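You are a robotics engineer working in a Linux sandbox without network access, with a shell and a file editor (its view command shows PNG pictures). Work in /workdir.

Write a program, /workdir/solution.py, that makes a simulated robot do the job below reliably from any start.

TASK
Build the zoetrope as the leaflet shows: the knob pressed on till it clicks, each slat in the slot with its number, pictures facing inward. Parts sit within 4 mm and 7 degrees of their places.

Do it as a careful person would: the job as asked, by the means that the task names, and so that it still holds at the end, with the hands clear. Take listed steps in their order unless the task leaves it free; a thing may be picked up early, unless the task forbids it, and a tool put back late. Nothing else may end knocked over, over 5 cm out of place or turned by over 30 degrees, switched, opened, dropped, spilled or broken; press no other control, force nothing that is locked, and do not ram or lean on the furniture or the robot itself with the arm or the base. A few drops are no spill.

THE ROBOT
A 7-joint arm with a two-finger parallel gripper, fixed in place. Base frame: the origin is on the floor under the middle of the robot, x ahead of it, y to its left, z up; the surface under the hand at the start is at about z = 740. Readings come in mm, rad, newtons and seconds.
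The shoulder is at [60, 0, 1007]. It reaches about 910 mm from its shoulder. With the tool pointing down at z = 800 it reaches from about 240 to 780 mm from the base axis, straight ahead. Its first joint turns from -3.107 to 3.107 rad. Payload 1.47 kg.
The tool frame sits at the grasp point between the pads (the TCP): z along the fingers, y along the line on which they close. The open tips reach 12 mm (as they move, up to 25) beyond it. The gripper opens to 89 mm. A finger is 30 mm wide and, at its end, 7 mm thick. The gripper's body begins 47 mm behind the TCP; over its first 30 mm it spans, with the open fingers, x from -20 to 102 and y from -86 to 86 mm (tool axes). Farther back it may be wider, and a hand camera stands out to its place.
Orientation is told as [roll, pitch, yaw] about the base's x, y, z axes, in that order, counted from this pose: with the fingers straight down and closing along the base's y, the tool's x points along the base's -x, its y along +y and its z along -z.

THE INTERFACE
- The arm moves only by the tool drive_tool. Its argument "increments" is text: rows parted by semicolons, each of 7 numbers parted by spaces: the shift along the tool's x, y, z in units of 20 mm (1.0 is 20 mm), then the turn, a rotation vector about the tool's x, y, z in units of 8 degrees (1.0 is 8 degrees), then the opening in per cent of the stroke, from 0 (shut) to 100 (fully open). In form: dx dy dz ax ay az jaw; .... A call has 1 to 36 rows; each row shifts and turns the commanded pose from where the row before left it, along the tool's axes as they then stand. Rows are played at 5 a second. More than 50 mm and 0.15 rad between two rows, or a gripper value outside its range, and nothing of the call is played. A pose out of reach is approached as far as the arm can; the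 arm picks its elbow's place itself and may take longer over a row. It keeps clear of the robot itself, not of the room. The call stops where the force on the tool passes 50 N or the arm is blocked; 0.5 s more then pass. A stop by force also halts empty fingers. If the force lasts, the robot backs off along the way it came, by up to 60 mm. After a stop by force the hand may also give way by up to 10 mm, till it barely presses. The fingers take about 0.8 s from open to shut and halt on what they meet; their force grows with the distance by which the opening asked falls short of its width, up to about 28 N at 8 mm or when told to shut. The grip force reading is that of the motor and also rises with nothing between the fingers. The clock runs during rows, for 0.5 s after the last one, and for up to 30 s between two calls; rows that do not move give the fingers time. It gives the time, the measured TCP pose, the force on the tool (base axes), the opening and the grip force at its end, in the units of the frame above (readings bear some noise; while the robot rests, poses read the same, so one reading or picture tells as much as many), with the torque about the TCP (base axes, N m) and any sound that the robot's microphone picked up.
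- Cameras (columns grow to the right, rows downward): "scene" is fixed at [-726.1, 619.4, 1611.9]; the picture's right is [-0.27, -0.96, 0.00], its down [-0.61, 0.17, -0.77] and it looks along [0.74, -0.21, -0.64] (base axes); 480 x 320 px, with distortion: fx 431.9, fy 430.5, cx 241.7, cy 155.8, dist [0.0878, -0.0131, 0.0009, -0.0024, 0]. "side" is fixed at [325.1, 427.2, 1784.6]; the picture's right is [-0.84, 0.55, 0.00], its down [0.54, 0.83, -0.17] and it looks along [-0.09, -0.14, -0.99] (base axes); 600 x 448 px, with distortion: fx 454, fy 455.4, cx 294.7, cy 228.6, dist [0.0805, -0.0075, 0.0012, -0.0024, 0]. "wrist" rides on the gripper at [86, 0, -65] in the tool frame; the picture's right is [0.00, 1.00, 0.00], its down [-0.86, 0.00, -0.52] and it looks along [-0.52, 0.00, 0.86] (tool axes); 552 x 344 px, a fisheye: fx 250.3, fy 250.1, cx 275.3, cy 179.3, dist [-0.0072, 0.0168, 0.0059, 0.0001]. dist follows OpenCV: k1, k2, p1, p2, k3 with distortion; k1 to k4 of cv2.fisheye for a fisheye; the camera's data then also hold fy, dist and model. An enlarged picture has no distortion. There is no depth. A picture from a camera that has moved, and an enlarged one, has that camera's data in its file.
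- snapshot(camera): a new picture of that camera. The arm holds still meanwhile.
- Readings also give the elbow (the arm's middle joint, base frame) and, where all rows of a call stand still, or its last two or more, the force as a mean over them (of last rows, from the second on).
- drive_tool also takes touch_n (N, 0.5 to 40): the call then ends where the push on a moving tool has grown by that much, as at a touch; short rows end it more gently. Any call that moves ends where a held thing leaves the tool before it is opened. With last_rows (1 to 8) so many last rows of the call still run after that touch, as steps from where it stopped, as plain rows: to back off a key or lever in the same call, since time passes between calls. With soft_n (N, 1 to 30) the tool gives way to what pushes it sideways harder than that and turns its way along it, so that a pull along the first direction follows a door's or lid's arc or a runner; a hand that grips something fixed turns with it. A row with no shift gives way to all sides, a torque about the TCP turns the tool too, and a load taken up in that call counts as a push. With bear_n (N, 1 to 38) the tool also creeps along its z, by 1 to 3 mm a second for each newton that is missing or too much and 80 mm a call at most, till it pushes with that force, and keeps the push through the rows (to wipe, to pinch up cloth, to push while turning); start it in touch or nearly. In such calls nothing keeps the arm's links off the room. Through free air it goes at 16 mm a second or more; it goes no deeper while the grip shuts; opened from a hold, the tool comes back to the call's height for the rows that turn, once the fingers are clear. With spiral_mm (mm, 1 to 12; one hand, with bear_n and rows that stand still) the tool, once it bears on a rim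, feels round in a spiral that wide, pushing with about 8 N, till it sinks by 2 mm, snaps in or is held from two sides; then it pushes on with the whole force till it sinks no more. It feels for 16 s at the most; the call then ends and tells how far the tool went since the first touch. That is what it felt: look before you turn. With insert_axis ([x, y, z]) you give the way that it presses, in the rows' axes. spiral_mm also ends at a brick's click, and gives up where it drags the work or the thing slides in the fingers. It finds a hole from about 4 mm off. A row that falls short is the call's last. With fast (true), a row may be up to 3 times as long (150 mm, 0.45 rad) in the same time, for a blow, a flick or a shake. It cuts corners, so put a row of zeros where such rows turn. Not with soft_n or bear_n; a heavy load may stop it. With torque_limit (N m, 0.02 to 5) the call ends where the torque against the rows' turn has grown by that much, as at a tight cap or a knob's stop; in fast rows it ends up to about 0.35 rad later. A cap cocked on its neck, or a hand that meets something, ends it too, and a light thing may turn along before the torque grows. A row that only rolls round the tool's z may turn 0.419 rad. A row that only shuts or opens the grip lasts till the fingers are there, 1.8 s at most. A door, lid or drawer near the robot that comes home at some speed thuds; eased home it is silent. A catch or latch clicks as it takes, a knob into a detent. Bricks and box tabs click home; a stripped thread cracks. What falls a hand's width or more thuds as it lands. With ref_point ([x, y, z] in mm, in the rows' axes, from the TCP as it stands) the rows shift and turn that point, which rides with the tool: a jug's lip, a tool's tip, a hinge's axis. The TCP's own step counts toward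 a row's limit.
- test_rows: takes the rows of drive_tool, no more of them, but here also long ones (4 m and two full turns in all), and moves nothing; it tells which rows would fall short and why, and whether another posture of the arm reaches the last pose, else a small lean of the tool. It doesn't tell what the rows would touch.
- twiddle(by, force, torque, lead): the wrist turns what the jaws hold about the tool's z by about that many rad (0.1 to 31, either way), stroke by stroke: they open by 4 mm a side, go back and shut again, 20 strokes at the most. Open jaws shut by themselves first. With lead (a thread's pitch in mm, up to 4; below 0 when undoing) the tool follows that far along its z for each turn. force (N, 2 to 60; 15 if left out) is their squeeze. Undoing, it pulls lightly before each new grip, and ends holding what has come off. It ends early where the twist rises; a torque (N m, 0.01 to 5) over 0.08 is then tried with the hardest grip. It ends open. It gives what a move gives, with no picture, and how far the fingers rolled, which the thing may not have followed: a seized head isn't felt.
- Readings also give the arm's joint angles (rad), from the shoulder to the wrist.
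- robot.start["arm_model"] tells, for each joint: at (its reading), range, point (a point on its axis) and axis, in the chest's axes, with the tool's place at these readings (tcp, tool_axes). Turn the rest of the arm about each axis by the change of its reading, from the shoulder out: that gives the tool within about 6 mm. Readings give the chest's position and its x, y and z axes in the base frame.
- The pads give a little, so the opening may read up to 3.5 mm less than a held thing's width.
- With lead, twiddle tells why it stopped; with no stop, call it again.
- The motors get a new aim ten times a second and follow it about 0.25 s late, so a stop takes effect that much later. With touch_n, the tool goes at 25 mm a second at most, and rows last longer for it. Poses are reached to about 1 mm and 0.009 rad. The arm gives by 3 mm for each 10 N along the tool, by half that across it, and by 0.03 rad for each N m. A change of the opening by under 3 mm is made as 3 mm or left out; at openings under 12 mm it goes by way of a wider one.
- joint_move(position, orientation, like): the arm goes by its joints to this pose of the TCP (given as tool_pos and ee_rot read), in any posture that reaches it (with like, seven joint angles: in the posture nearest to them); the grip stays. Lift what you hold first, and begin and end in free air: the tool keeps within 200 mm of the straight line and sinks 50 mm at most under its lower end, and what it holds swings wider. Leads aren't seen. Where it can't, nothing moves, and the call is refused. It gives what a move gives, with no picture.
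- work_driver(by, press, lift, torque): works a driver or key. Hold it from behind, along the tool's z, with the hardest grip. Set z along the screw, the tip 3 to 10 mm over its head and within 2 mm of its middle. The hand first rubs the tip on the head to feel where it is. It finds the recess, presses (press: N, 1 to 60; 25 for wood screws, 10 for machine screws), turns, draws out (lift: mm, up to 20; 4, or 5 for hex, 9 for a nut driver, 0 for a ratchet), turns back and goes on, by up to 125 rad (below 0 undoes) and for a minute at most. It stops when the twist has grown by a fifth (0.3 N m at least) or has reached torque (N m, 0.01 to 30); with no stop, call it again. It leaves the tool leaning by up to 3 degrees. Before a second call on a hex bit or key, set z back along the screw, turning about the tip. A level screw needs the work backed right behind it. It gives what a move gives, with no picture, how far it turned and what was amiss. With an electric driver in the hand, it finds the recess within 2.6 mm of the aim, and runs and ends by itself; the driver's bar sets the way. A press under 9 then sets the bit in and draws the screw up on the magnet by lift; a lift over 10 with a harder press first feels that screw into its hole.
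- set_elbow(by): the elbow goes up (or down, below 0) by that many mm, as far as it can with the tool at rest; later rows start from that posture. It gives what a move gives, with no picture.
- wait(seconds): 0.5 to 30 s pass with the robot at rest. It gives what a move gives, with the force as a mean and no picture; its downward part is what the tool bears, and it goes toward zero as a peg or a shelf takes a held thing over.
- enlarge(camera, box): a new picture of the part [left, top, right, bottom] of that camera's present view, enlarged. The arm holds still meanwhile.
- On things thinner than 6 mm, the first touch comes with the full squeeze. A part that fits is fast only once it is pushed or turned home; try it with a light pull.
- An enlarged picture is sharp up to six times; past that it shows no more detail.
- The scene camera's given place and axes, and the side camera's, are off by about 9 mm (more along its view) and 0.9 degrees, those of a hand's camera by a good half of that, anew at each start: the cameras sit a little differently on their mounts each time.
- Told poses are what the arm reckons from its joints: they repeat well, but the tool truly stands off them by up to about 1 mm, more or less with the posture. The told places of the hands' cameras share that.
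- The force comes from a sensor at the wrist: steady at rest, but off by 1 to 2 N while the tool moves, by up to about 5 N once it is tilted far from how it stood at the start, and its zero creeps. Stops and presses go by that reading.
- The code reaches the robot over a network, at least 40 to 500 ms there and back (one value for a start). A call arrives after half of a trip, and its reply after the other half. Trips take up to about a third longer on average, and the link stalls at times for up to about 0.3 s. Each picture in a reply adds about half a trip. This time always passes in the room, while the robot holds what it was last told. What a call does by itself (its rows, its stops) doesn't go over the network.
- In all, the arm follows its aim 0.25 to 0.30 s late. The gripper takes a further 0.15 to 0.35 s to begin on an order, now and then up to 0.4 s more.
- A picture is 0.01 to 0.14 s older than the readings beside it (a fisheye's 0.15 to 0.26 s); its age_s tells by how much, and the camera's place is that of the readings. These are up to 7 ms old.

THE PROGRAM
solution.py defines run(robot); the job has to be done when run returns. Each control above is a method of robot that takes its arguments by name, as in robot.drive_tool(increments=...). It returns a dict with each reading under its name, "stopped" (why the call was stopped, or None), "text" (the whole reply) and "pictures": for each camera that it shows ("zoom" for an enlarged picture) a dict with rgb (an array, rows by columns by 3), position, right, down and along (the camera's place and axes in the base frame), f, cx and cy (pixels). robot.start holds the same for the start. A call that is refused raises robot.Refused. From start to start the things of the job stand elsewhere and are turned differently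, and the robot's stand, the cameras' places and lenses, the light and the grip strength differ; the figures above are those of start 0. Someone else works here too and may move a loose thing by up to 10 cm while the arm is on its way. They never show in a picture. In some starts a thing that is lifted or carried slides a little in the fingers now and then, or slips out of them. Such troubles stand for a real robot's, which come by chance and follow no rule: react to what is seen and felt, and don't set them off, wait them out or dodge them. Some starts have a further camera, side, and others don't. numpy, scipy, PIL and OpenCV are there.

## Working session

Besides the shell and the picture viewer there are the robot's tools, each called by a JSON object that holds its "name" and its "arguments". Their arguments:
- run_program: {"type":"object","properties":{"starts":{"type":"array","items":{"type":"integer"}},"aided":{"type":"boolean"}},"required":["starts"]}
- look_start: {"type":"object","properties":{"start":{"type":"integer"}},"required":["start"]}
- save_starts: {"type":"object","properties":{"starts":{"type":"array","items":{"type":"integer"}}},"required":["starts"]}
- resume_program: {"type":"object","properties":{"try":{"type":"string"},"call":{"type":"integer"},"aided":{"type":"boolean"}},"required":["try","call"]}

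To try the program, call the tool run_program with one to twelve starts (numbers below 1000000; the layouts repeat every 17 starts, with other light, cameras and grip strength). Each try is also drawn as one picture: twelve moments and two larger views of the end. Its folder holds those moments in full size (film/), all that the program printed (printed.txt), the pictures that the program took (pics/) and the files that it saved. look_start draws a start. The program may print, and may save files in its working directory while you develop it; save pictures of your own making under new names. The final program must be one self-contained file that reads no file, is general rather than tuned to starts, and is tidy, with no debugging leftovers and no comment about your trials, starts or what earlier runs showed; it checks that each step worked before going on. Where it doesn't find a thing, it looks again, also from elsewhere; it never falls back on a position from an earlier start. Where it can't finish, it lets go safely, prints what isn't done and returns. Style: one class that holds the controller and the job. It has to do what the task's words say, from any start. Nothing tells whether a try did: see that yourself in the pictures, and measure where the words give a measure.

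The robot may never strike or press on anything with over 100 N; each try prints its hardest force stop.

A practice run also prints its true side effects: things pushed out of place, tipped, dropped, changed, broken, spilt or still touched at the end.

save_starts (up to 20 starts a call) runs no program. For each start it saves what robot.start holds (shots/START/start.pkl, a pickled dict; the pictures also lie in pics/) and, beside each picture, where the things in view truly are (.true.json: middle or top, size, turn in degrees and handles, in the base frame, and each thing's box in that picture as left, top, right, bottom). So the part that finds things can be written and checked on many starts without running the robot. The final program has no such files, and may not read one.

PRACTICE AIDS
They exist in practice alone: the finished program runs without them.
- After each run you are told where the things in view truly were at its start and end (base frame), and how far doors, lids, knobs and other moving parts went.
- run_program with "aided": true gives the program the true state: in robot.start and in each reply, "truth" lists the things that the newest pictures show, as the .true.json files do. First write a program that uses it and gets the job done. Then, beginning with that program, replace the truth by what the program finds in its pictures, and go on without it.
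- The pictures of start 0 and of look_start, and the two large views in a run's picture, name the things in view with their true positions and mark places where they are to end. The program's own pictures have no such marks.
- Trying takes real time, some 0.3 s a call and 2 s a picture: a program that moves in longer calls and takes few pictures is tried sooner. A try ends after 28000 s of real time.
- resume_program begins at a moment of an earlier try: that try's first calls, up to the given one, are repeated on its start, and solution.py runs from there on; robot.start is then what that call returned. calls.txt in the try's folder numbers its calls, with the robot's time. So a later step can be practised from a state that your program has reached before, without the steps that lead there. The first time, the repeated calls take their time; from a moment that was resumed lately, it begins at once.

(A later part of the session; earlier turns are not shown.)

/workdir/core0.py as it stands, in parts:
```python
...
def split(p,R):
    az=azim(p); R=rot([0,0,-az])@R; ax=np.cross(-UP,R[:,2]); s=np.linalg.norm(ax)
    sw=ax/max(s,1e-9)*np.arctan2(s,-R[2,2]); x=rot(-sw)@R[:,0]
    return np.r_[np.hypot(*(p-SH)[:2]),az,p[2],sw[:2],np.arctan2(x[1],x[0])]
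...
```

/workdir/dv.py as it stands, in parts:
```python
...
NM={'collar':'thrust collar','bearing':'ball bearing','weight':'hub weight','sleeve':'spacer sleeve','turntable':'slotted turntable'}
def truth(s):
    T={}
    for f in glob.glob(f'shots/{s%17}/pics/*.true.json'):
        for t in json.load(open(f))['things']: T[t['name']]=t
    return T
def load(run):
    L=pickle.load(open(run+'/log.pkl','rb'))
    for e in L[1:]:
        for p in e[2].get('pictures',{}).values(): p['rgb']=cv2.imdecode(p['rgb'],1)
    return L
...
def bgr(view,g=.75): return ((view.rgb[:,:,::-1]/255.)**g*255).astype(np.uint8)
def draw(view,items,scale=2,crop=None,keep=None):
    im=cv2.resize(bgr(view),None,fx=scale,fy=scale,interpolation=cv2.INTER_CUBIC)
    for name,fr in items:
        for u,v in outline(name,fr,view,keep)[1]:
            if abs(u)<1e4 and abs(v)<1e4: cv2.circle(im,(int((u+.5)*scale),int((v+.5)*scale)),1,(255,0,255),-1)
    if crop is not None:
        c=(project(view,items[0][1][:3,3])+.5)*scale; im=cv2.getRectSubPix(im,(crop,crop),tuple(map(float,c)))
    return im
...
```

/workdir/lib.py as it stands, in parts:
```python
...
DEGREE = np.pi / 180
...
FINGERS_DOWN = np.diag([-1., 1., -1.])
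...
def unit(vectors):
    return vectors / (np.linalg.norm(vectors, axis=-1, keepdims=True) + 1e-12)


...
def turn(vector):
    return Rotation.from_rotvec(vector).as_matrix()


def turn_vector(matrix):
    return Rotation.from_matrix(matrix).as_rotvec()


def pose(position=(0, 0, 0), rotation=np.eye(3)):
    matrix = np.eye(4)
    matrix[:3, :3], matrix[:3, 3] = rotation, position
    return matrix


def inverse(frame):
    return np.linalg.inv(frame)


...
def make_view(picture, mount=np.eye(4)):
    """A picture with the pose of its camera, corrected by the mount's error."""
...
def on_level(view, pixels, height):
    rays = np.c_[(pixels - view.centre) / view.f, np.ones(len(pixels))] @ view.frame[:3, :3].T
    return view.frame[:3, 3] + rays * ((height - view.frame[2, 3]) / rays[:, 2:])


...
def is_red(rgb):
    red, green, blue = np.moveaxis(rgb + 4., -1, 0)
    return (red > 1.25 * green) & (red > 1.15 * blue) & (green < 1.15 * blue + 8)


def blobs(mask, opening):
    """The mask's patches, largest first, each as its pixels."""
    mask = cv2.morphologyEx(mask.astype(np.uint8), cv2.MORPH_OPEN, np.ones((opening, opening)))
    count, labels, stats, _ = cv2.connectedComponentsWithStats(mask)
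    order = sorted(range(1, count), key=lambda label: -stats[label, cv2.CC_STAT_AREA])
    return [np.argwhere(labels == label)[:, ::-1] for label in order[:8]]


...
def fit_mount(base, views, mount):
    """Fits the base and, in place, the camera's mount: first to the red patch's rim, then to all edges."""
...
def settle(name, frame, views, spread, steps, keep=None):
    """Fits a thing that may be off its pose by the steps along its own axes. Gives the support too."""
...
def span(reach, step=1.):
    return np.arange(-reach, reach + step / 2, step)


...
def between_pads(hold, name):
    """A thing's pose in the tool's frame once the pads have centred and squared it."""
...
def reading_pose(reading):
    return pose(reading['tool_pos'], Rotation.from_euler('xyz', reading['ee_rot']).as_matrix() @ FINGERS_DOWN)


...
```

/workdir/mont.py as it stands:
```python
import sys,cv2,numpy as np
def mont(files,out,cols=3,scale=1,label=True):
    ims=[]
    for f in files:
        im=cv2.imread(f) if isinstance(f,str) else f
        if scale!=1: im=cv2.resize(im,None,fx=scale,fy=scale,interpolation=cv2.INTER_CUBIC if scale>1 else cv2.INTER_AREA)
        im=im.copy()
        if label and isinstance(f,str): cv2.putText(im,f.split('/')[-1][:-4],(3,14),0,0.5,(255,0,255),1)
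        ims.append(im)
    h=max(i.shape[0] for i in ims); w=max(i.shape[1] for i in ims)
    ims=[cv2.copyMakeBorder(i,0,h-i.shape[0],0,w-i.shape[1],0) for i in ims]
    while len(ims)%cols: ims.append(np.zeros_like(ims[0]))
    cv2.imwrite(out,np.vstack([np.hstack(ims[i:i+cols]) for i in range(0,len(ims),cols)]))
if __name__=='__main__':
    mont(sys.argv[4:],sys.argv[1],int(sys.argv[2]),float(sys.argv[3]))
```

{"name": "run_program", "arguments": {"starts": [7,3,6,13]}}

```text
start 7: the program ran to its end; ended at 372 s after 175 calls; force stops 0; side effects: none; picture: runs/010_start7/film.png
truly, at the start (base frame, mm): thrust collar middle [296.0, 443.0, 754.0], turned -100.0 degrees; ball bearing middle [233.0, 377.0, 753.0], turned -144.0 degrees; hub weight middle [94.0, 397.0, 754.0], turned 91.0 degrees; spacer sleeve middle [308.0, 493.0, 756.0], turned 152.0 degrees; slotted turntable middle [204.0, 588.0, 763.0], turned -135.0 degrees; picture slat one middle [494.0, 198.0, 789.0], turned -45.0 degrees; picture slat two middle [617.0, 231.0, 789.0], turned -45.0 degrees; picture slat three middle [371.0, 166.0, 789.0], turned -45.0 degrees; picture slat four middle [584.0, 108.0, 789.0], turned -45.0 degrees; picture slat five middle [461.0, 75.0, 789.0], turned -45.0 degrees; picture slat six middle [526.0, 321.0, 789.0], turned -45.0 degrees; picture slat seven middle [662.0, 186.0, 789.0], turned -45.0 degrees; picture slat eight middle [507.0, 30.0, 789.0], turned -45.0 degrees; picture slat nine middle [449.0, 243.0, 789.0], turned -45.0 degrees; picture slat ten middle [416.0, 120.0, 789.0], turned -45.0 degrees; picture slat eleven middle [572.0, 276.0, 789.0], turned -45.0 degrees
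truly, at the end (base frame, mm): thrust collar middle [381.0, 382.0, 788.0], turned -110.0 degrees; ball bearing middle [381.0, 382.0, 797.0], turned -158.0 degrees; hub weight middle [381.0, 382.0, 836.0], turned 45.0 degrees; spacer sleeve middle [308.0, 493.0, 756.0], turned 152.0 degrees; slotted turntable middle [381.0, 382.0, 816.0], turned -150.0 degrees; picture slat one middle [494.0, 199.0, 789.0], turned -45.0 degrees; picture slat two middle [617.0, 231.0, 789.0], turned -45.0 degrees; picture slat three middle [371.0, 166.0, 789.0], turned -45.0 degrees; picture slat four middle [585.0, 108.0, 789.0], turned -45.0 degrees; picture slat five middle [462.0, 76.0, 789.0], turned -45.0 degrees; picture slat six middle [527.0, 322.0, 789.0], turned -45.0 degrees; picture slat seven middle [662.0, 186.0, 789.0], turned -45.0 degrees; picture slat eight middle [507.0, 30.0, 789.0], turned -45.0 degrees; picture slat nine middle [449.0, 244.0, 789.0], turned -45.0 degrees; picture slat ten middle [416.0, 121.0, 789.0], turned -45.0 degrees; picture slat eleven middle [572.0, 276.0, 789.0], turned -45.0 degrees
UNFINISHED the sleeve could not be taken real 853 s

start 3: the program ran to its end; ended at 209 s after 92 calls; force stops 0; side effects: zoe table is still touched; picture: runs/010_start3/film.png
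truly, at the start (base frame, mm): thrust collar middle [400.0, 623.0, 754.0], turned 7.0 degrees; ball bearing middle [170.0, 488.0, 753.0], turned 42.0 degrees; hub weight middle [103.0, 526.0, 754.0], turned -16.0 degrees; spacer sleeve middle [240.0, 383.0, 756.0], turned -13.0 degrees; slotted turntable middle [235.0, 662.0, 763.0], turned 148.0 degrees; picture slat one middle [529.0, 304.0, 789.0], turned -45.0 degrees; picture slat two middle [652.0, 337.0, 789.0], turned -45.0 degrees; picture slat three middle [406.0, 272.0, 789.0], turned -45.0 degrees; picture slat four middle [620.0, 214.0, 789.0], turned -45.0 degrees; picture slat five middle [497.0, 181.0, 789.0], turned -45.0 degrees; picture slat six middle [562.0, 427.0, 789.0], turned -45.0 degrees; picture slat seven middle [697.0, 292.0, 789.0], turned -45.0 degrees; picture slat eight middle [542.0, 136.0, 789.0], turned -45.0 degrees; picture slat nine middle [484.0, 350.0, 789.0], turned -45.0 degrees; picture slat ten middle [451.0, 227.0, 789.0], turned -45.0 degrees; picture slat eleven middle [607.0, 382.0, 789.0], turned -45.0 degrees
truly, at the end (base frame, mm): thrust collar middle [417.0, 488.0, 788.0], turned -10.0 degrees; ball bearing middle [417.0, 488.0, 797.0], turned 8.0 degrees; hub weight middle [103.0, 526.0, 754.0], turned -16.0 degrees; spacer sleeve middle [240.0, 383.0, 756.0], turned -13.0 degrees; slotted turntable middle [417.0, 490.0, 916.0], turned -135.0 degrees; picture slat one middle [530.0, 305.0, 789.0], turned -45.0 degrees; picture slat two middle [653.0, 337.0, 789.0], turned -45.0 degrees; picture slat three middle [407.0, 272.0, 789.0], turned -45.0 degrees; picture slat four middle [620.0, 214.0, 789.0], turned -45.0 degrees; picture slat five middle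 [497.0, 182.0, 789.0], turned -45.0 degrees; picture slat six middle [562.0, 428.0, 789.0], turned -45.0 degrees; picture slat seven middle [698.0, 292.0, 789.0], turned -45.0 degrees; picture slat eight middle [542.0, 136.0, 789.0], turned -45.0 degrees; picture slat nine middle [484.0, 350.0, 789.0], turned -45.0 degrees; picture slat ten middle [452.0, 227.0, 789.0], turned -45.0 degrees; picture slat eleven middle [607.0, 383.0, 789.0], turned -45.0 degrees
UNFINISHED the turntable is lost real 486 s

start 6: the program ran to its end; ended at 372 s after 157 calls; force stops 0; side effects: none; picture: runs/010_start6/film.png
truly, at the start (base frame, mm): thrust collar middle [348.0, 554.0, 754.0], turned 157.0 degrees; ball bearing middle [250.0, 489.0, 753.0], turned 29.0 degrees; hub weight middle [124.0, 562.0, 754.0], turned -45.0 degrees; spacer sleeve middle [302.0, 598.0, 756.0], turned 4.0 degrees; slotted turntable middle [204.0, 670.0, 763.0], turned 45.0 degrees; picture slat one middle [530.0, 305.0, 789.0], turned -45.0 degrees; picture slat two middle [653.0, 337.0, 789.0], turned -45.0 degrees; picture slat three middle [407.0, 272.0, 789.0], turned -45.0 degrees; picture slat four middle [620.0, 214.0, 789.0], turned -45.0 degrees; picture slat five middle [497.0, 182.0, 789.0], turned -45.0 degrees; picture slat six middle [562.0, 428.0, 789.0], turned -45.0 degrees; picture slat seven middle [698.0, 292.0, 789.0], turned -45.0 degrees; picture slat eight middle [542.0, 136.0, 789.0], turned -45.0 degrees; picture slat nine middle [484.0, 350.0, 789.0], turned -45.0 degrees; picture slat ten middle [452.0, 227.0, 789.0], turned -45.0 degrees; picture slat eleven middle [607.0, 382.0, 789.0], turned -45.0 degrees
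truly, at the end (base frame, mm): thrust collar middle [418.0, 488.0, 788.0], turned 143.0 degrees; ball bearing middle [418.0, 488.0, 797.0], turned 9.0 degrees; hub weight middle [418.0, 488.0, 836.0], turned -75.0 degrees; spacer sleeve middle [417.0, 488.0, 848.0], turned -11.0 degrees; slotted turntable middle [418.0, 488.0, 816.0], turned -135.0 degrees; picture slat one middle [530.0, 305.0, 789.0], turned -45.0 degrees; picture slat two middle [653.0, 337.0, 789.0], turned -45.0 degrees; picture slat three middle [407.0, 272.0, 789.0], turned -45.0 degrees; picture slat four middle [620.0, 214.0, 789.0], turned -45.0 degrees; picture slat five middle [497.0, 182.0, 789.0], turned -45.0 degrees; picture slat six middle [562.0, 428.0, 789.0], turned -45.0 degrees; picture slat seven middle [698.0, 292.0, 789.0], turned -45.0 degrees; picture slat eight middle [542.0, 137.0, 789.0], turned -45.0 degrees; picture slat nine middle [484.0, 350.0, 789.0], turned -45.0 degrees; picture slat ten middle [452.0, 227.0, 789.0], turned -45.0 degrees; picture slat eleven middle [607.0, 383.0, 789.0], turned -45.0 degrees
UNFINISHED the arm cannot get to a pose that it needs real 904 s

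start 13: the program ran to its end; ended at 209 s after 93 calls; force stops 0; side effects: zoe table is still touched; picture: runs/010_start13/film.png
truly, at the start (base frame, mm): thrust collar middle [198.0, 358.0, 754.0], turned -121.0 degrees; ball bearing middle [404.0, 559.0, 753.0], turned 178.0 degrees; hub weight middle [88.0, 460.0, 754.0], turned 111.0 degrees; spacer sleeve middle [163.0, 486.0, 756.0], turned -130.0 degrees; slotted turntable middle [144.0, 687.0, 763.0], turned 154.0 degrees; picture slat one middle [494.0, 269.0, 789.0], turned -45.0 degrees; picture slat two middle [617.0, 301.0, 789.0], turned -45.0 degrees; picture slat three middle [371.0, 236.0, 789.0], turned -45.0 degrees; picture slat four middle [584.0, 178.0, 789.0], turned -45.0 degrees; picture slat five middle [461.0, 146.0, 789.0], turned -45.0 degrees; picture slat six middle [526.0, 392.0, 789.0], turned -45.0 degrees; picture slat seven middle [662.0, 256.0, 789.0], turned -45.0 degrees; picture slat eight middle [507.0, 101.0, 789.0], turned -45.0 degrees; picture slat nine middle [449.0, 314.0, 789.0], turned -45.0 degrees; picture slat ten middle [416.0, 191.0, 789.0], turned -45.0 degrees; picture slat eleven middle [572.0, 347.0, 789.0], turned -45.0 degrees
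truly, at the end (base frame, mm): thrust collar middle [382.0, 453.0, 788.0], turned -136.0 degrees; ball bearing middle [382.0, 453.0, 797.0], turned 162.0 degrees; hub weight middle [88.0, 460.0, 754.0], turned 111.0 degrees; spacer sleeve middle [163.0, 486.0, 756.0], turned -130.0 degrees; slotted turntable middle [383.0, 454.0, 917.0], turned -135.0 degrees; picture slat one middle [494.0, 269.0, 789.0], turned -45.0 degrees; picture slat two middle [617.0, 302.0, 789.0], turned -45.0 degrees; picture slat three middle [371.0, 237.0, 789.0], turned -45.0 degrees; picture slat four middle [585.0, 179.0, 789.0], turned -45.0 degrees; picture slat five middle [462.0, 146.0, 789.0], turned -45.0 degrees; picture slat six middle [527.0, 392.0, 789.0], turned -45.0 degrees; picture slat seven middle [663.0, 257.0, 789.0], turned -45.0 degrees; picture slat eight middle [507.0, 101.0, 789.0], turned -45.0 degrees; picture slat nine middle [449.0, 315.0, 789.0], turned -45.0 degrees; picture slat ten middle [416.0, 192.0, 789.0], turned -45.0 degrees; picture slat eleven middle [572.0, 347.0, 789.0], turned -45.0 degrees
UNFINISHED the turntable is lost real 466 s
```

```bash
cd /workdir && cat > nt.sh <<'EOF'
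#!/bin/bash
# nt.sh RUN [grep -v pattern]
for d in runs/$1*; do echo "== $d"; grep -Ev "${2:-slat face|^\[[0-9]+\] (loose|part|grasp)}" $d/notes.txt | cut -c1-${3:-170}; done
EOF
chmod +x nt.sh; ./nt.sh 010; tail -22 runs/010_start7/notes.txt
```

```text
== runs/010_start13
[15] cal [381.41 453.33 749.03] [-2.99 -1.61 11.57] [0.87]
[25] turntable [143.91 687.98 771.02] -205.91 0.92
[56] shut collar 22.00 27.40 [-0.2, -0.3, 0.4]
[59] spindle 0.61 [0.29 0.22 0.  ]
[59] hold collar 0.88 0.88 [-0.21  0.1  -0.33] [-0.02  0.17 -0.  ]
[61] enter collar True -7.05 [-0.1, -0.3, 0.5]
[62] down collar 10.65 10.89 [0.0, -0.2, 0.5] None
[65] seated collar 0.70 [-0.18 -0.01  0.25] 0.25
[72] shut bearing 26.00 28.40 [0.0, -0.1, 0.2]
[75] spindle 0.59 [-0.1   0.13  0.  ]
[75] hold bearing 0.96 0.96 [0.2  0.39 0.14] [-0.01  0.31 -0.  ]
[77] enter bearing True -7.50 [-0.2, -0.1, 0.0]
[78] down bearing 1.90 1.34 [-0.1, 0.0, 0.1] None
[81] seated bearing 0.76 [ 0.02 -0.01  0.23] 0.04
[83] turntable [143.93 687.99 771.02] -205.93 0.91
[90] shut turntable 28.80 28.00 [-0.2, 0.1, 0.9]
[93] hold turntable 0.34 0.34 [ 0.41 -0.59 -0.12] [-0.02  0.38  0.59]
UNFINISHED the turntable is lost
== runs/010_start3
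[15] cal [416.82 488.97 748.86] [ 3.33 -2.86  0.45] [0.9]
[25] turntable [234.21 663.32 770.86] -212.10 0.92
[56] shut collar 21.80 28.10 [-0.4, 0.0, -0.3]
[59] spindle 0.48 [0.03 0.16 0.  ]
[59] hold collar 0.81 0.81 [-0.14 -0.4   0.69] [ 0.   -0.29  0.  ]
[61] enter collar True -7.46 [-0.7, -0.3, -0.2]
[62] down collar 10.34 10.14 [-0.3, 0.3, -0.2] None
[65] seated collar 0.74 [-0.01  0.02  0.39] 0.05
[72] shut bearing 24.00 28.20 [-0.6, -0.1, 0.2]
[75] spindle 0.63 [0.03 0.08 0.  ]
[75] hold bearing 0.86 0.86 [-0.59 -0.76 -0.63] [-0.    0.46  0.  ]
[77] enter bearing False -0.18 [-0.1, 0.0, 0.5]
[77] STOP stopped in row 7: the force on the tool changed by as much as was asked; the commanded pose now lies on the row's line, as far along as the tool got
[78] spiral -72.59 stopped in row 3: it sank and bears again, or is held from two sides; the commanded pose is now the measured one
[78] STOP stopped in row 3: it sank and bears again, or is held from two sides; the commanded pose is now the measured one
[79] down bearing 2.61 2.16 [-0.4, 0.0, -0.5] None
[82] seated bearing 0.76 [-0.14  0.06 -0.18] 0.31
[84] turntable [234.29 663.31 770.86] -212.12 0.92
[89] shut turntable 28.80 27.80 [-0.1, 0.3, 0.5]
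[92] hold turntable 0.42 0.42 [-0.31 -1.07  1.45] [-0.    0.03 -0.16]
UNFINISHED the turntable is lost
== runs/010_start6
[15] cal [416.28 489.03 749.44] [1.42 4.55 6.56] [0.88]
[25] turntable [202.5  671.59 771.44] 45.11 0.91
[56] shut collar 20.40 28.10 [-0.2, -0.3, 0.1]
[59] spindle 0.42 [-0.02  0.07  0.  ]
[59] hold collar 0.85 0.85 [ 0.07 -0.33 -0.09] [-0.    0.29 -0.  ]
[61] enter collar True -7.11 [-0.2, 0.2, 0.0]
[62] down collar 9.89 9.75 [-0.3, 0.1, 0.0] None
[65] seated collar 0.71 [0.07 0.03 0.62] 0.07
[72] shut bearing 24.70 28.30 [0.0, 0.0, 0.2]
[75] spindle 0.39 [-0.23  0.01  0.  ]
[75] hold bearing 0.88 0.88 [ 0.01 -0.56  0.39] [-0.02  0.47  0.  ]
[77] enter bearing True -7.56 [0.0, -0.3, -0.4]
[78] down bearing 2.24 1.21 [0.1, 0.0, -0.4] None
[81] seated bearing 0.74 [0.15 0.07 0.32] 0.25
[83] turntable [202.36 671.51 771.43] 45.09 0.92
[88] shut turntable 30.00 27.80 [-0.2, 0.0, -0.1]
[91] hold turntable 0.77 0.77 [-0.38 -1.2   0.17] [ 0.11  0.12 -0.14]
[93] enter turntable True -6.83 [-0.2, 0.3, -2.3]
[94] down turntable 0.47 0.00 [-0.2, 0.3, -2.4] None
[97] seated turntable 0.72 [ 0.07 -0.05 -0.31] 0.23
[106] shut weight 43.90 27.90 [-0.1, -0.2, 0.1]
[109] spindle 0.57 [ 0.07 -0.02 -0.  ]
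[109] hold weight 0.89 0.89 [-0.68 -1.09 -0.03] [0.03 0.28 0.  ]
[111] enter weight True -6.29 [-0.1, 0.2, -1.0]
[112] down weight 0.51 0.00 [-0.2, 0.5, -1.0] None
[115] seated weight 0.77 [ 0.2  -0.13  0.63] 0.41
[122] shut sleeve 18.00 27.60 [0.1, -0.2, 0.1]
[125] spindle 0.77 [-0.06  0.17  0.  ]
[125] hold sleeve 0.83 0.83 [-0.22 -1.09 -0.15] [0.02 0.24 0.  ]
[127] enter sleeve True -7.25 [0.0, 0.0, -0.1]
[128] down sleeve 1.55 1.25 [-0.1, 0.2, -0.3] None
[131] seated sleeve 0.68 [ 0.06 -0.04  0.66] 0.12
[138] shut knob 25.70 27.60 [-0.1, -0.1, -0.1]
[141] spindle 0.80 [0.02 0.03 0.  ]
[141] hold knob 0.69 0.69 [-1.26 -1.3   0.22] [0.01 3.17 0.  ]
[143] enter knob True -3.46 [-1.1, -1.2, 4.7]
[146] spindle 0.72 [ 0.22 -0.25 -0.  ]
[146] hold knob 0.69 0.69 [-0.19  0.24  0.15] [0.   0.14 0.  ]
[148] enter knob False -3.62 [-0.1, -0.3, 0.5]
[148] STOP stopped in row 8: the force on the tool changed by as much as was asked; the commanded pose now lies on the row's line, as far along as the tool got
[149] spiral -11.73 stopped in row 3: it sank and bears again, or is held from two sides; the commanded pose is now the measured one
[149] STOP stopped in row 3: it sank and bears again, or is held from two sides; the commanded pose is now the measured one
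[150] down knob -0.43 0.00 [-0.5, -0.4, 0.4] None
[151] press -8.07 t: 359.5
tool_pos: [419.4, 491.9, 881.3]
ee_rot: [0.012, 0.105, -2.175]
wrist_force: [-8.5, -11.9, 33.2]
mean force: [-8.2, -11.69, 27.22]
ft_torque: [-0.25, 0.12, -0.03]
opening: 25.7
finger_force: 27.7
joint angles: [0.744, 0.487, 0.236, 1.681, -0.154, 0.887, 0.073]
elbow: [186.0, 132.0, 1242.0]
joints allow a turn about the tool's z of: [3.665, -3.491]
chest position: [-0.6, -0.9, 1006.9]
chest axes: [[1.0, 0.0, 0.0007], [0.0, 1.0, 0.0008], [-0.0007, -0.0008, 1.0]]
heard: snap
[151] TEXT heard: snap
[154] seated knob 0.66 [ 0.   -0.03 -0.65] 0.45
UNFINISHED the arm cannot get to a pose that it needs
== runs/010_start7
[15] cal [382.84 382.   748.92] [-1.3  -1.61 -0.86] [0.88]
[25] turntable [205.55 587.73 770.92] -134.77 0.92
[56] shut collar 20.30 27.40 [0.0, 0.0, 0.1]
[59] spindle 0.40 [-0.11  0.02 -0.  ]
[59] hold collar 0.79 0.79 [ 0.85  0.64 -0.19] [-0.    0.11  0.  ]
[61] enter collar True -8.07 [-0.1, -0.1, -0.1]
[62] down collar 11.23 12.36 [0.0, 0.2, -0.1] None
[65] seated collar 0.75 [-0.09 -0.08  0.25] 0.14
[72] shut bearing 24.00 28.40 [-0.3, 0.0, -0.1]
[75] spindle 0.44 [-0.15  0.13  0.  ]
[75] hold bearing 0.84 0.84 [0.11 0.84 0.65] [-0.04 -0.36  0.  ]
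[77] enter bearing True -9.16 [2.0, -1.1, 0.1]
[78] down bearing 0.53 1.77 [1.6, -2.3, -0.3] None
[81] seated bearing 0.76 [-0.23 -0.21 -0.7 ] 0.57
[83] turntable [205.22 587.5  770.92] -134.74 0.91
[88] shut turntable 30.10 27.80 [0.0, 0.1, -0.5]
[91] hold turntable 0.79 0.79 [ 0.23  0.73 -0.08] [-0.19  0.05 -0.21]
[93] enter turntable True -8.34 [0.8, -1.6, -2.8]
[94] down turntable 0.26 0.00 [0.0, -0.7, 0.8] None
[97] seated turntable 0.72 [-0.13  0.03 -0.17] 0.31
[106] shut weight 42.40 27.90 [-0.2, 0.0, -0.1]
[109] spindle 0.56 [-0.15  0.18  0.  ]
[109] hold weight 0.87 0.87 [ 0.67  0.86 -0.62] [0.01 0.16 0.  ]
[111] enter weight True -7.44 [2.4, -1.4, -0.4]
[112] down weight 0.66 0.00 [2.0, -1.7, 1.6] None
[115] seated weight 0.68 [-0.2   0.12  0.27] 0.33
UNFINISHED the sleeve could not be taken
[115] seated weight 0.68 [-0.2   0.12  0.27] 0.33
[117] loose sleeve 1 [308.46 492.78 755.93] 0.00 0.98 0.98
[117] grasp sleeve 1.22 lean 0.00 [551.88 775.93] [   0.      0.   -108.24]
[119] loose sleeve 2 [308.37 493.13 756.21] 3.02 0.59 0.24
[127] part sleeve 0.53 [308.94 492.74 756.39] 1.11 22
[129] loose sleeve 1 [308.43 493.22 755.92] 0.00 0.98 0.98
[129] grasp sleeve 1.18 lean 0.00 [552.25 775.92] [  -0.      0.   -108.27]
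[131] loose sleeve 2 [308.45 493.23 755.92] 0.00 0.62 0.30
[139] part sleeve 0.53 [309.28 492.94 755.79] 1.38 25
[141] loose sleeve 1 [308.5  493.19 755.93] 0.00 0.98 0.98
[141] grasp sleeve 1.18 lean 0.00 [552.25 775.93] [  -0.      0.   -108.26]
[143] loose sleeve 2 [308.48 493.16 755.93] 0.00 0.58 0.23
[151] part sleeve 0.53 [308.93 492.68 756.74] 1.44 21
[153] loose sleeve 1 [308.41 492.96 755.93] 0.00 0.98 0.98
[153] grasp sleeve 1.18 lean 0.00 [552.01 775.92] [  -0.      0.   -108.26]
[155] loose sleeve 2 [308.4  493.   755.94] 0.00 0.60 0.26
[163] part sleeve 0.52 [309.08 492.79 755.96] 0.89 22
[165] loose sleeve 1 [308.45 493.11 755.93] 0.00 0.98 0.98
[165] grasp sleeve 1.18 lean 0.00 [552.16 775.93] [   0.     -0.   -108.26]
[167] loose sleeve 2 [308.47 493.13 755.93] 0.00 0.61 0.27
[175] part sleeve 0.52 [308.93 492.74 756.02] 1.14 22
UNFINISHED the sleeve could not be taken
```

```bash
cd /workdir && cat >> dv.py <<'EOF'
def calib2(L):
    V=[make_view(p) for e in L[1:16] for p in e[2].get('pictures',{}).values()][-6:]; mount=np.eye(4)
    p=blobs(is_red(V[4].rgb),5)[0]; c=on_level(V[4],p,758).mean(0)
    return mount,fit_mount(pose([*c[:2],749]),V,mount)
def pic(L,i,mount=np.eye(4)): return make_view(L[i][2]['pictures']['zoom'],mount)
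EOF
cat > t1.py <<'EOF'
from dv import *
ims=[]
for run,calls in (('13',[93]),('3',[92]),('7',[119]),('6',[141,154])):
    L=load('runs/010_start'+run)
    ims+=[bgr(pic(L,i)) for i in calls]
for e in L[155:]: print(e[0],str(e[1])[-300:],e[2]['text'][:60],e[2]['text'][-250:])
ims.append(bgr(pic(L,135)))
mont(ims,'v/m.png',3,1)
EOF
python3 t1.py
```

```text
drive_tool 5.81081;-0.57170 -0.03335 -1.40743 0.01549 0.28033 0.04689 35.81081;-0.51640 -0.03286 -1.42865 0.01549 0.28033 0.04689 35.81081;0.00000 0.00000 0.00000 0.00000 0.00000 0.00000 35.81081;0.00000 0.00000 0.00000 0.00000 0.00000 0.00000 35.81081;0.00000 0.00000 0.00000 0.00000 0.00000 0.00000 35.81081'} t: 367.9
tool_pos: [378.7, 440.5, 990.4]
ee_rot: [0.002, 0.2 oint angles: [0.675, 0.065, 0.276, 1.972, -0.026, 0.869, 0.023]
elbow: [105.0, 54.0, 1296.0]
joints allow a turn about the tool's z of: [2.967, -2.967]
chest position: [0.0, 0.1, 1007.0]
chest axes: [[1.0, 0.0, 0.0], [0.0, 1.0, 0.0], [0.0, 0.0, 1.0]]
drive_tool {'increments': '0.00000 0.00000 0.00000 0.00000 -0.00000 -0.00000 35.81081;0.00000 0.00000 0.00000 0.00000 0.00000 0.00000 35.81081;0.00000 0.00000 0.00000 0.00000 0.00000 0.00000 35.81081;0.00000 0.00000 0.00000 0.00000 0.00000 0.00000 35.81081'} t: 369.6
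tool_pos: [378.8, 440.5, 990.4]
ee_rot: [0.0, 0.237 oint angles: [0.675, 0.065, 0.276, 1.972, -0.026, 0.869, 0.023]
elbow: [105.1, 54.9, 1296.0]
joints allow a turn about the tool's z of: [2.967, -2.967]
chest position: [0.0, 0.1, 1007.0]
chest axes: [[1.0, 0.0, 0.0], [0.0, 1.0, 0.0], [0.0, 0.0, 1.0]]
drive_tool {'increments': '0.00000 0.00000 0.00000 0.00000 -0.00000 -0.00000 35.81081;0.00000 0.00000 0.00000 0.00000 0.00000 0.00000 35.81081;0.00000 0.00000 0.00000 0.00000 0.00000 0.00000 35.81081;0.00000 0.00000 0.00000 0.00000 0.00000 0.00000 35.81081'} t: 371.4
tool_pos: [378.8, 440.5, 990.4]
ee_rot: [0.0, 0.237 oint angles: [0.675, 0.065, 0.276, 1.972, -0.026, 0.869, 0.023]
elbow: [105.1, 54.9, 1296.0]
joints allow a turn about the tool's z of: [2.967, -2.967]
chest position: [0.0, 0.1, 1007.0]
chest axes: [[1.0, 0.0, 0.0], [0.0, 1.0, 0.0], [0.0, 0.0, 1.0]]
```

View /workdir/v/m.png

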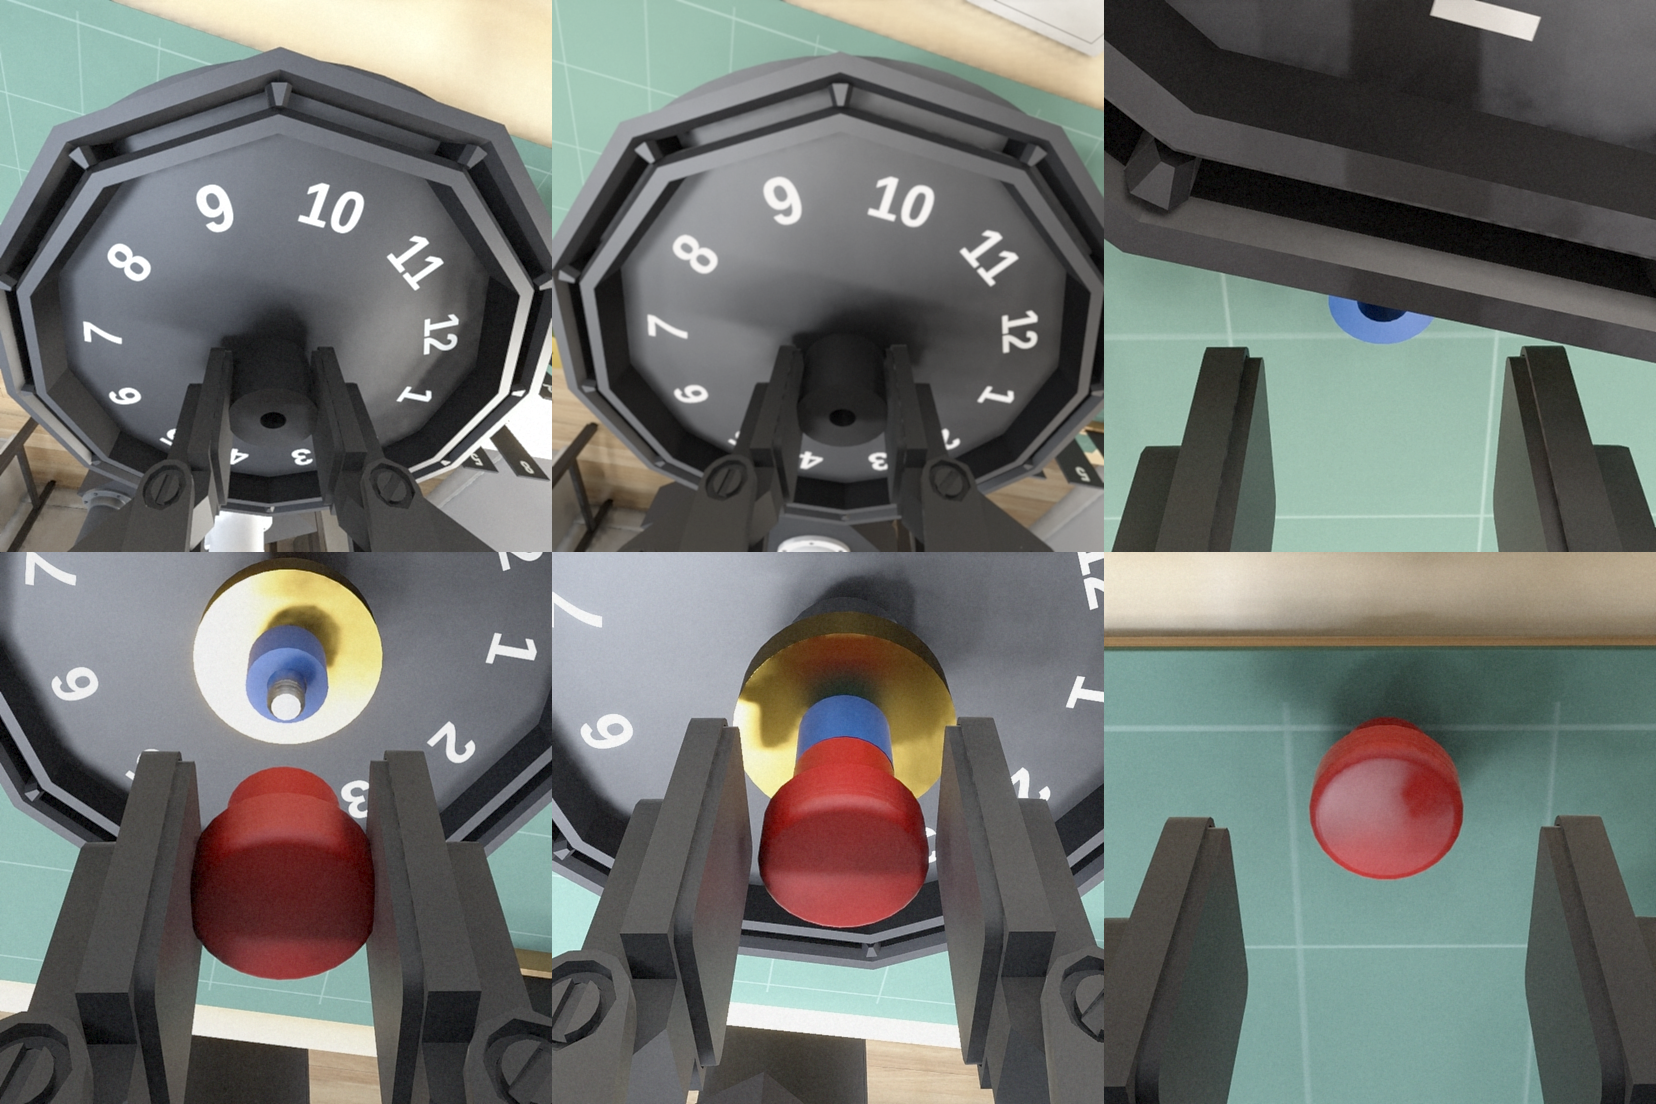

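```bash
cd /workdir && cat > t3.py <<'EOF'
from dv import *
L=load('runs/010_start7')
cmd=None
for i,e in enumerate(L):
    if e[0]=='joint_move': cmd=pose(e[1]['position'],Rotation.from_euler('xyz',e[1]['orientation']).as_matrix()@FINGERS_DOWN)
    if e[0]=='drive_tool' and cmd is not None:
        for r in e[1]['increments'].split(';'):
            v=np.array(r.split(),float); cmd=cmd@pose(v[:3]*20,turn(v[3:6]*8*DEGREE))
        m=reading_pose(e[2]); 
        if 50<i<116: print(i,m[:3,3],m[:3,3]-cmd[:3,3],turn_vector(m[:3,:3]@cmd[:3,:3].T)*1000,e[2]['stopped'] or '')
for s in range(17):
    T=truth(s); n=T['picture slat nine']; a=n['yaw']*DEGREE
    # base from slat nine
    e=T['picture slat one']; along=unit(np.array(n['centre'])-np.array(e['centre'])); out=np.array([along[1],-along[0],0]); 
    b=np.array(n['centre'])+along*145.5+out*50
    print(s,b[:2],[(k,int(np.linalg.norm((np.array(T[NM[k]]['centre'])-b)[:2]))) for k in ('collar','bearing','weight','sleeve') if NM[k] in T])
EOF
python3 t3.py
```

```text
52 [297.  444.1 815. ] [-0.14  0.78 -0.89] [ 1.73 -1.   -3.42] 
54 [297.  444.1 815.1] [-0.35  0.9  -0.79] [ 1.73 -1.   -3.42] 
55 [297.3 443.8 774.5] [-0.05  0.6  -1.43] [ 1.73 -1.   -3.42] 
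56 [297.3 443.8 774.6] [-0.05  0.6  -1.33] [ 1.73 -1.   -3.42] 
57 [297.  443.9 806.7] [-0.35  0.7  -1.23] [ 1.73 -1.   -3.42] 
58 [382.6 382.3 926.8] [ 0.    0.05 -0.76] [ 1.41  1.41 -0.22] 
60 [382.8 381.5 894.4] [ 0.09  0.28 -0.97] [ 2.8   2.78 -0.22] 
61 [382.5 381.5 883.3] [-0.21  0.28 -1.07] [ 2.8   2.78 -0.22] 
62 [382.4 381.3 819.3] [-0.31  0.08 -1.63] [ 2.8   2.78 -0.22] 
63 [382.4 381.3 819.4] [-0.31  0.08 -1.53] [ 2.8   2.78 -0.22] 
64 [382.2 381.4 909.3] [-0.51  0.18 -1.62] [ 2.8   2.78 -0.22] 
66 [285.7 335.1 842.1] [-0.33  0.11 -1.25] [-2.64 -0.14 -5.1 ] 
68 [233.2 378.2 814. ] [-0.59  1.17 -1.77] [ 1.    1.73 -3.42] 
70 [233.5 378.2 814. ] [-0.22  1.2  -1.77] [-2.43 -2.24 -5.01] 
71 [233.5 377.8 775.2] [-0.22  0.8  -1.45] [-2.43 -2.24 -5.01] 
72 [233.3 377.8 775.2] [-0.42  0.8  -1.45] [-2.43 -2.24 -5.01] 
73 [233.5 377.5 807.3] [-0.22  0.5  -1.35] [-2.43 -2.24 -5.01] 
74 [381.7 382.8 925.6] [-0.43  0.08 -1.71] [ 0.81  0.8  -1.61] 
76 [380.7 382.8 894.9] [-1.01  0.83 -1.07] [-3.14 -4.08 -1.61] 
77 [381.2 381.9 882.8] [-0.51 -0.07 -2.17] [-1.73 -5.51 -1.61] 
78 [381.3 382.1 819.2] [-0.41  0.13 -1.74] [-4.55 -2.66 -1.61] 
79 [380.6 382.7 819.2] [-1.11  0.73 -1.74] [-4.55 -2.66 -1.61] 
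80 [380.9 383.  909.9] [-0.81  1.03 -1.02] [-4.55 -2.66 -1.61] 
82 [264.6 557.5 924.6] [-0.66  1.37 -1.03] [-3.53 -2.39  1.05] 
84 [204.9 588.4 821.8] [-0.31  0.9  -1.78] [-1.73  3.05 -0.96] 
86 [204.6 588.4 822.1] [-0.72  0.78 -1.48] [-2.42  3.13 -4.05] 
87 [204.4 589.1 782.4] [-0.92  1.48 -1.17] [-3.12  2.42 -3.06] 
88 [204.5 589.1 782.6] [-0.82  1.48 -0.97] [-1.71  1.01 -3.06] 
89 [205.1 589.5 814.7] [-0.22  1.88 -0.87] [-1.71  1.01 -3.06] 
90 [381.4 384.3 934.8] [-0.6   0.83 -0.81] [-0.59  1.97 -2.76] 
92 [379.9 383.2 902.4] [-1.61  0.26 -1.14] [3.62 0.52 0.96] 
93 [381.2 383.3 891.2] [-0.31  0.36 -1.34] [ 0.14 -1.46  0.96] 
94 [380.7 383.2 835.5] [-0.81  0.26 -0.24] [ 2.87 -2.21  0.96] 
95 [380.8 383.  834.6] [-0.71  0.06 -1.14] [ 2.87 -2.21  0.96] 
96 [380.1 383.  909.9] [-1.41  0.06 -1.02] [ 2.87 -2.21  0.96] 
98 [149.1 359.8 842.9] [-1.61  0.62 -0.93] [-1.04 -1.47 -3.27] 
100 [ 94.4 397.7 813.3] [-0.9   1.02 -1.05] [ 0.25  0.97 -3.21] 
102 [ 94.3 397.6 813.3] [-1.07  1.03 -1.08] [ 1.41  2.45 -3.02] 
104 [ 94.3 397.7 813.4] [-0.98  1.08 -0.98] [ 1.92  0.51 -3.02] 
105 [ 94.1 397.8 773.6] [-1.18  1.18 -0.78] [ 1.41  2.45 -3.02] 
106 [ 94.1 397.8 773.6] [-1.18  1.18 -0.78] [ 1.41  2.45 -3.02] 
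107 [ 94.1 397.5 805.4] [-1.18  0.88 -0.98] [ 1.41  2.45 -3.02] 
108 [382.3 383.9 925.7] [-1.27  0.65 -0.86] [1.   1.73 1.38] 
110 [380.7 383.3 893.2] [-1.66 -0.03 -0.74] [3.52 0.48 1.38] 
111 [381.6 383.2 882.5] [-0.76 -0.13 -0.44] [ 2.52 -1.25  1.38] 
112 [381.7 383.3 855.3] [-0.66 -0.03  0.16] [ 1.5  -2.99 -5.62] 
113 [381.1 383.6 854.1] [-1.26  0.27 -1.04] [ 1.5  -2.99 -5.62] 
114 [381.1 383.6 909.9] [-1.26  0.27 -1.02] [ 1.5  -2.99 -5.62] 
0 [310.47 453.24] [('collar', 240), ('bearing', 114), ('weight', 390), ('sleeve', 280)]
1 [346.99 488.97] [('collar', 175), ('bearing', 113), ('weight', 322), ('sleeve', 275)]
2 [417.99 488.97] [('collar', 95), ('bearing', 205), ('weight', 377), ('sleeve', 257)]
3 [417.99 488.97] [('collar', 135), ('bearing', 247), ('weight', 317), ('sleeve', 207)]
4 [275.47 488.24] [('collar', 217), ('bearing', 234), ('weight', 360), ('sleeve', 101)]
5 [416.47 558.24] [('collar', 219), ('bearing', 91), ('weight', 389), ('sleeve', 99)]
6 [414.96 487.49] [('collar', 94), ('bearing', 164), ('weight', 300), ('sleeve', 158)]
7 [381.47 381.24] [('collar', 105), ('bearing', 148), ('weight', 287), ('sleeve', 133)]
8 [490.  100.5] [('collar', 255), ('bearing', 136), ('weight', 299), ('sleeve', 208)]
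9 [487.47 417.24] [('collar', 209), ('bearing', 237), ('weight', 379), ('sleeve', 148)]
10 [449.96 451.49] [('collar', 247), ('bearing', 122), ('weight', 390), ('sleeve', 162)]
11 [345.47 558.24] [('collar', 201), ('bearing', 276), ('weight', 354), ('sleeve', 106)]
12 [490.   50.5] [('collar', 203), ('bearing', 109), ('weight', 391), ('sleeve', 156)]
13 [381.47 452.24] [('collar', 206), ('bearing', 109), ('weight', 293), ('sleeve', 221)]
14 [308.96 522.49] [('collar', 186), ('bearing', 111), ('weight', 335), ('sleeve', 250)]
15 [345.47 558.24] [('collar', 194), ('bearing', 140), ('weight', 346), ('sleeve', 114)]
16 [275.47 488.24] [('collar', 243), ('bearing', 270), ('weight', 363), ('sleeve', 127)]
```

```bash
cd /workdir && cat > t1.py <<'EOF'
from dv import *
L=load('runs/010_start6'); mount,base=calib2(L)
print(open('runs/010_start6/notes.txt').read().split('seated sleeve')[1][:600])
ims=[]
V=[pic(L,i,mount) for i in (133,135)]
c=on_level(V[1],np.array([[283,245.]]),770)[0]
s,f=settle('knob',pose([*c[:2],base[2,3]+18]),V,[2,2,.01,1e-4,1e-4,1e-4],(span(6),span(6),[0])); print(s,f[:3,3])
ims+=[draw(v,[('knob',f)],3,700) for v in V]
t0=reading_pose(L[138][2]); hold=between_pads(inverse(t0)@f,'knob'); print(hold[:3,3])
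v=pic(L,141,mount); tool=reading_pose(L[140][2])
s,g=settle('knob',tool@hold,[v],[.05,2,.05,1e-4,1e-4,1e-4],([0],[0],[0])); 
g=tool@pose([0,-1.3,0])@hold
ims.append(draw(v,[('knob',g)],3,700))
v=pic(L,154,mount); g=pose([*base[:2,3],base[2,3]+33.7+10+9+29+10+14+18]); ims.append(draw(v,[('knob',g)],3,700))
mont(ims,'v/m.png',2,1)
EOF
python3 t1.py
```

```text
 0.68 [ 0.06 -0.04  0.66] 0.12
[133] loose knob 1 [392.88 650.84 767.43] 0.00 0.96 0.96
[133] grasp knob 0.33 lean 8.00 [731.87 783.16] [ -2.46  -7.61 -17.89]
[135] loose knob 2 [392.93 650.64 764.98] 1.74 0.87 0.78
[135] grasp knob 0.27 lean 8.00 [731.59 780.61] [-1.3  -6.2  -7.76]
[138] shut knob 25.70 27.60 [-0.1, -0.1, -0.1]
[141] spindle 0.80 [0.02 0.03 0.  ]
[141] hold knob 0.69 0.69 [-1.26 -1.3   0.22] [0.01 3.17 0.  ]
[143] enter knob True -3.46 [-1.1, -1.2, 4.7]
[146] spindle 0.72 [ 0.22 -0.25 -0.  ]
[146] hold knob 0.69 0.69 [-0.19  0.24  0.15] [0.   0.14 0.  ]
[148] enter knob False
0.7090165396042588 [393.1  650.91 767.43]
[-1.25 -0.   13.2 ]
```

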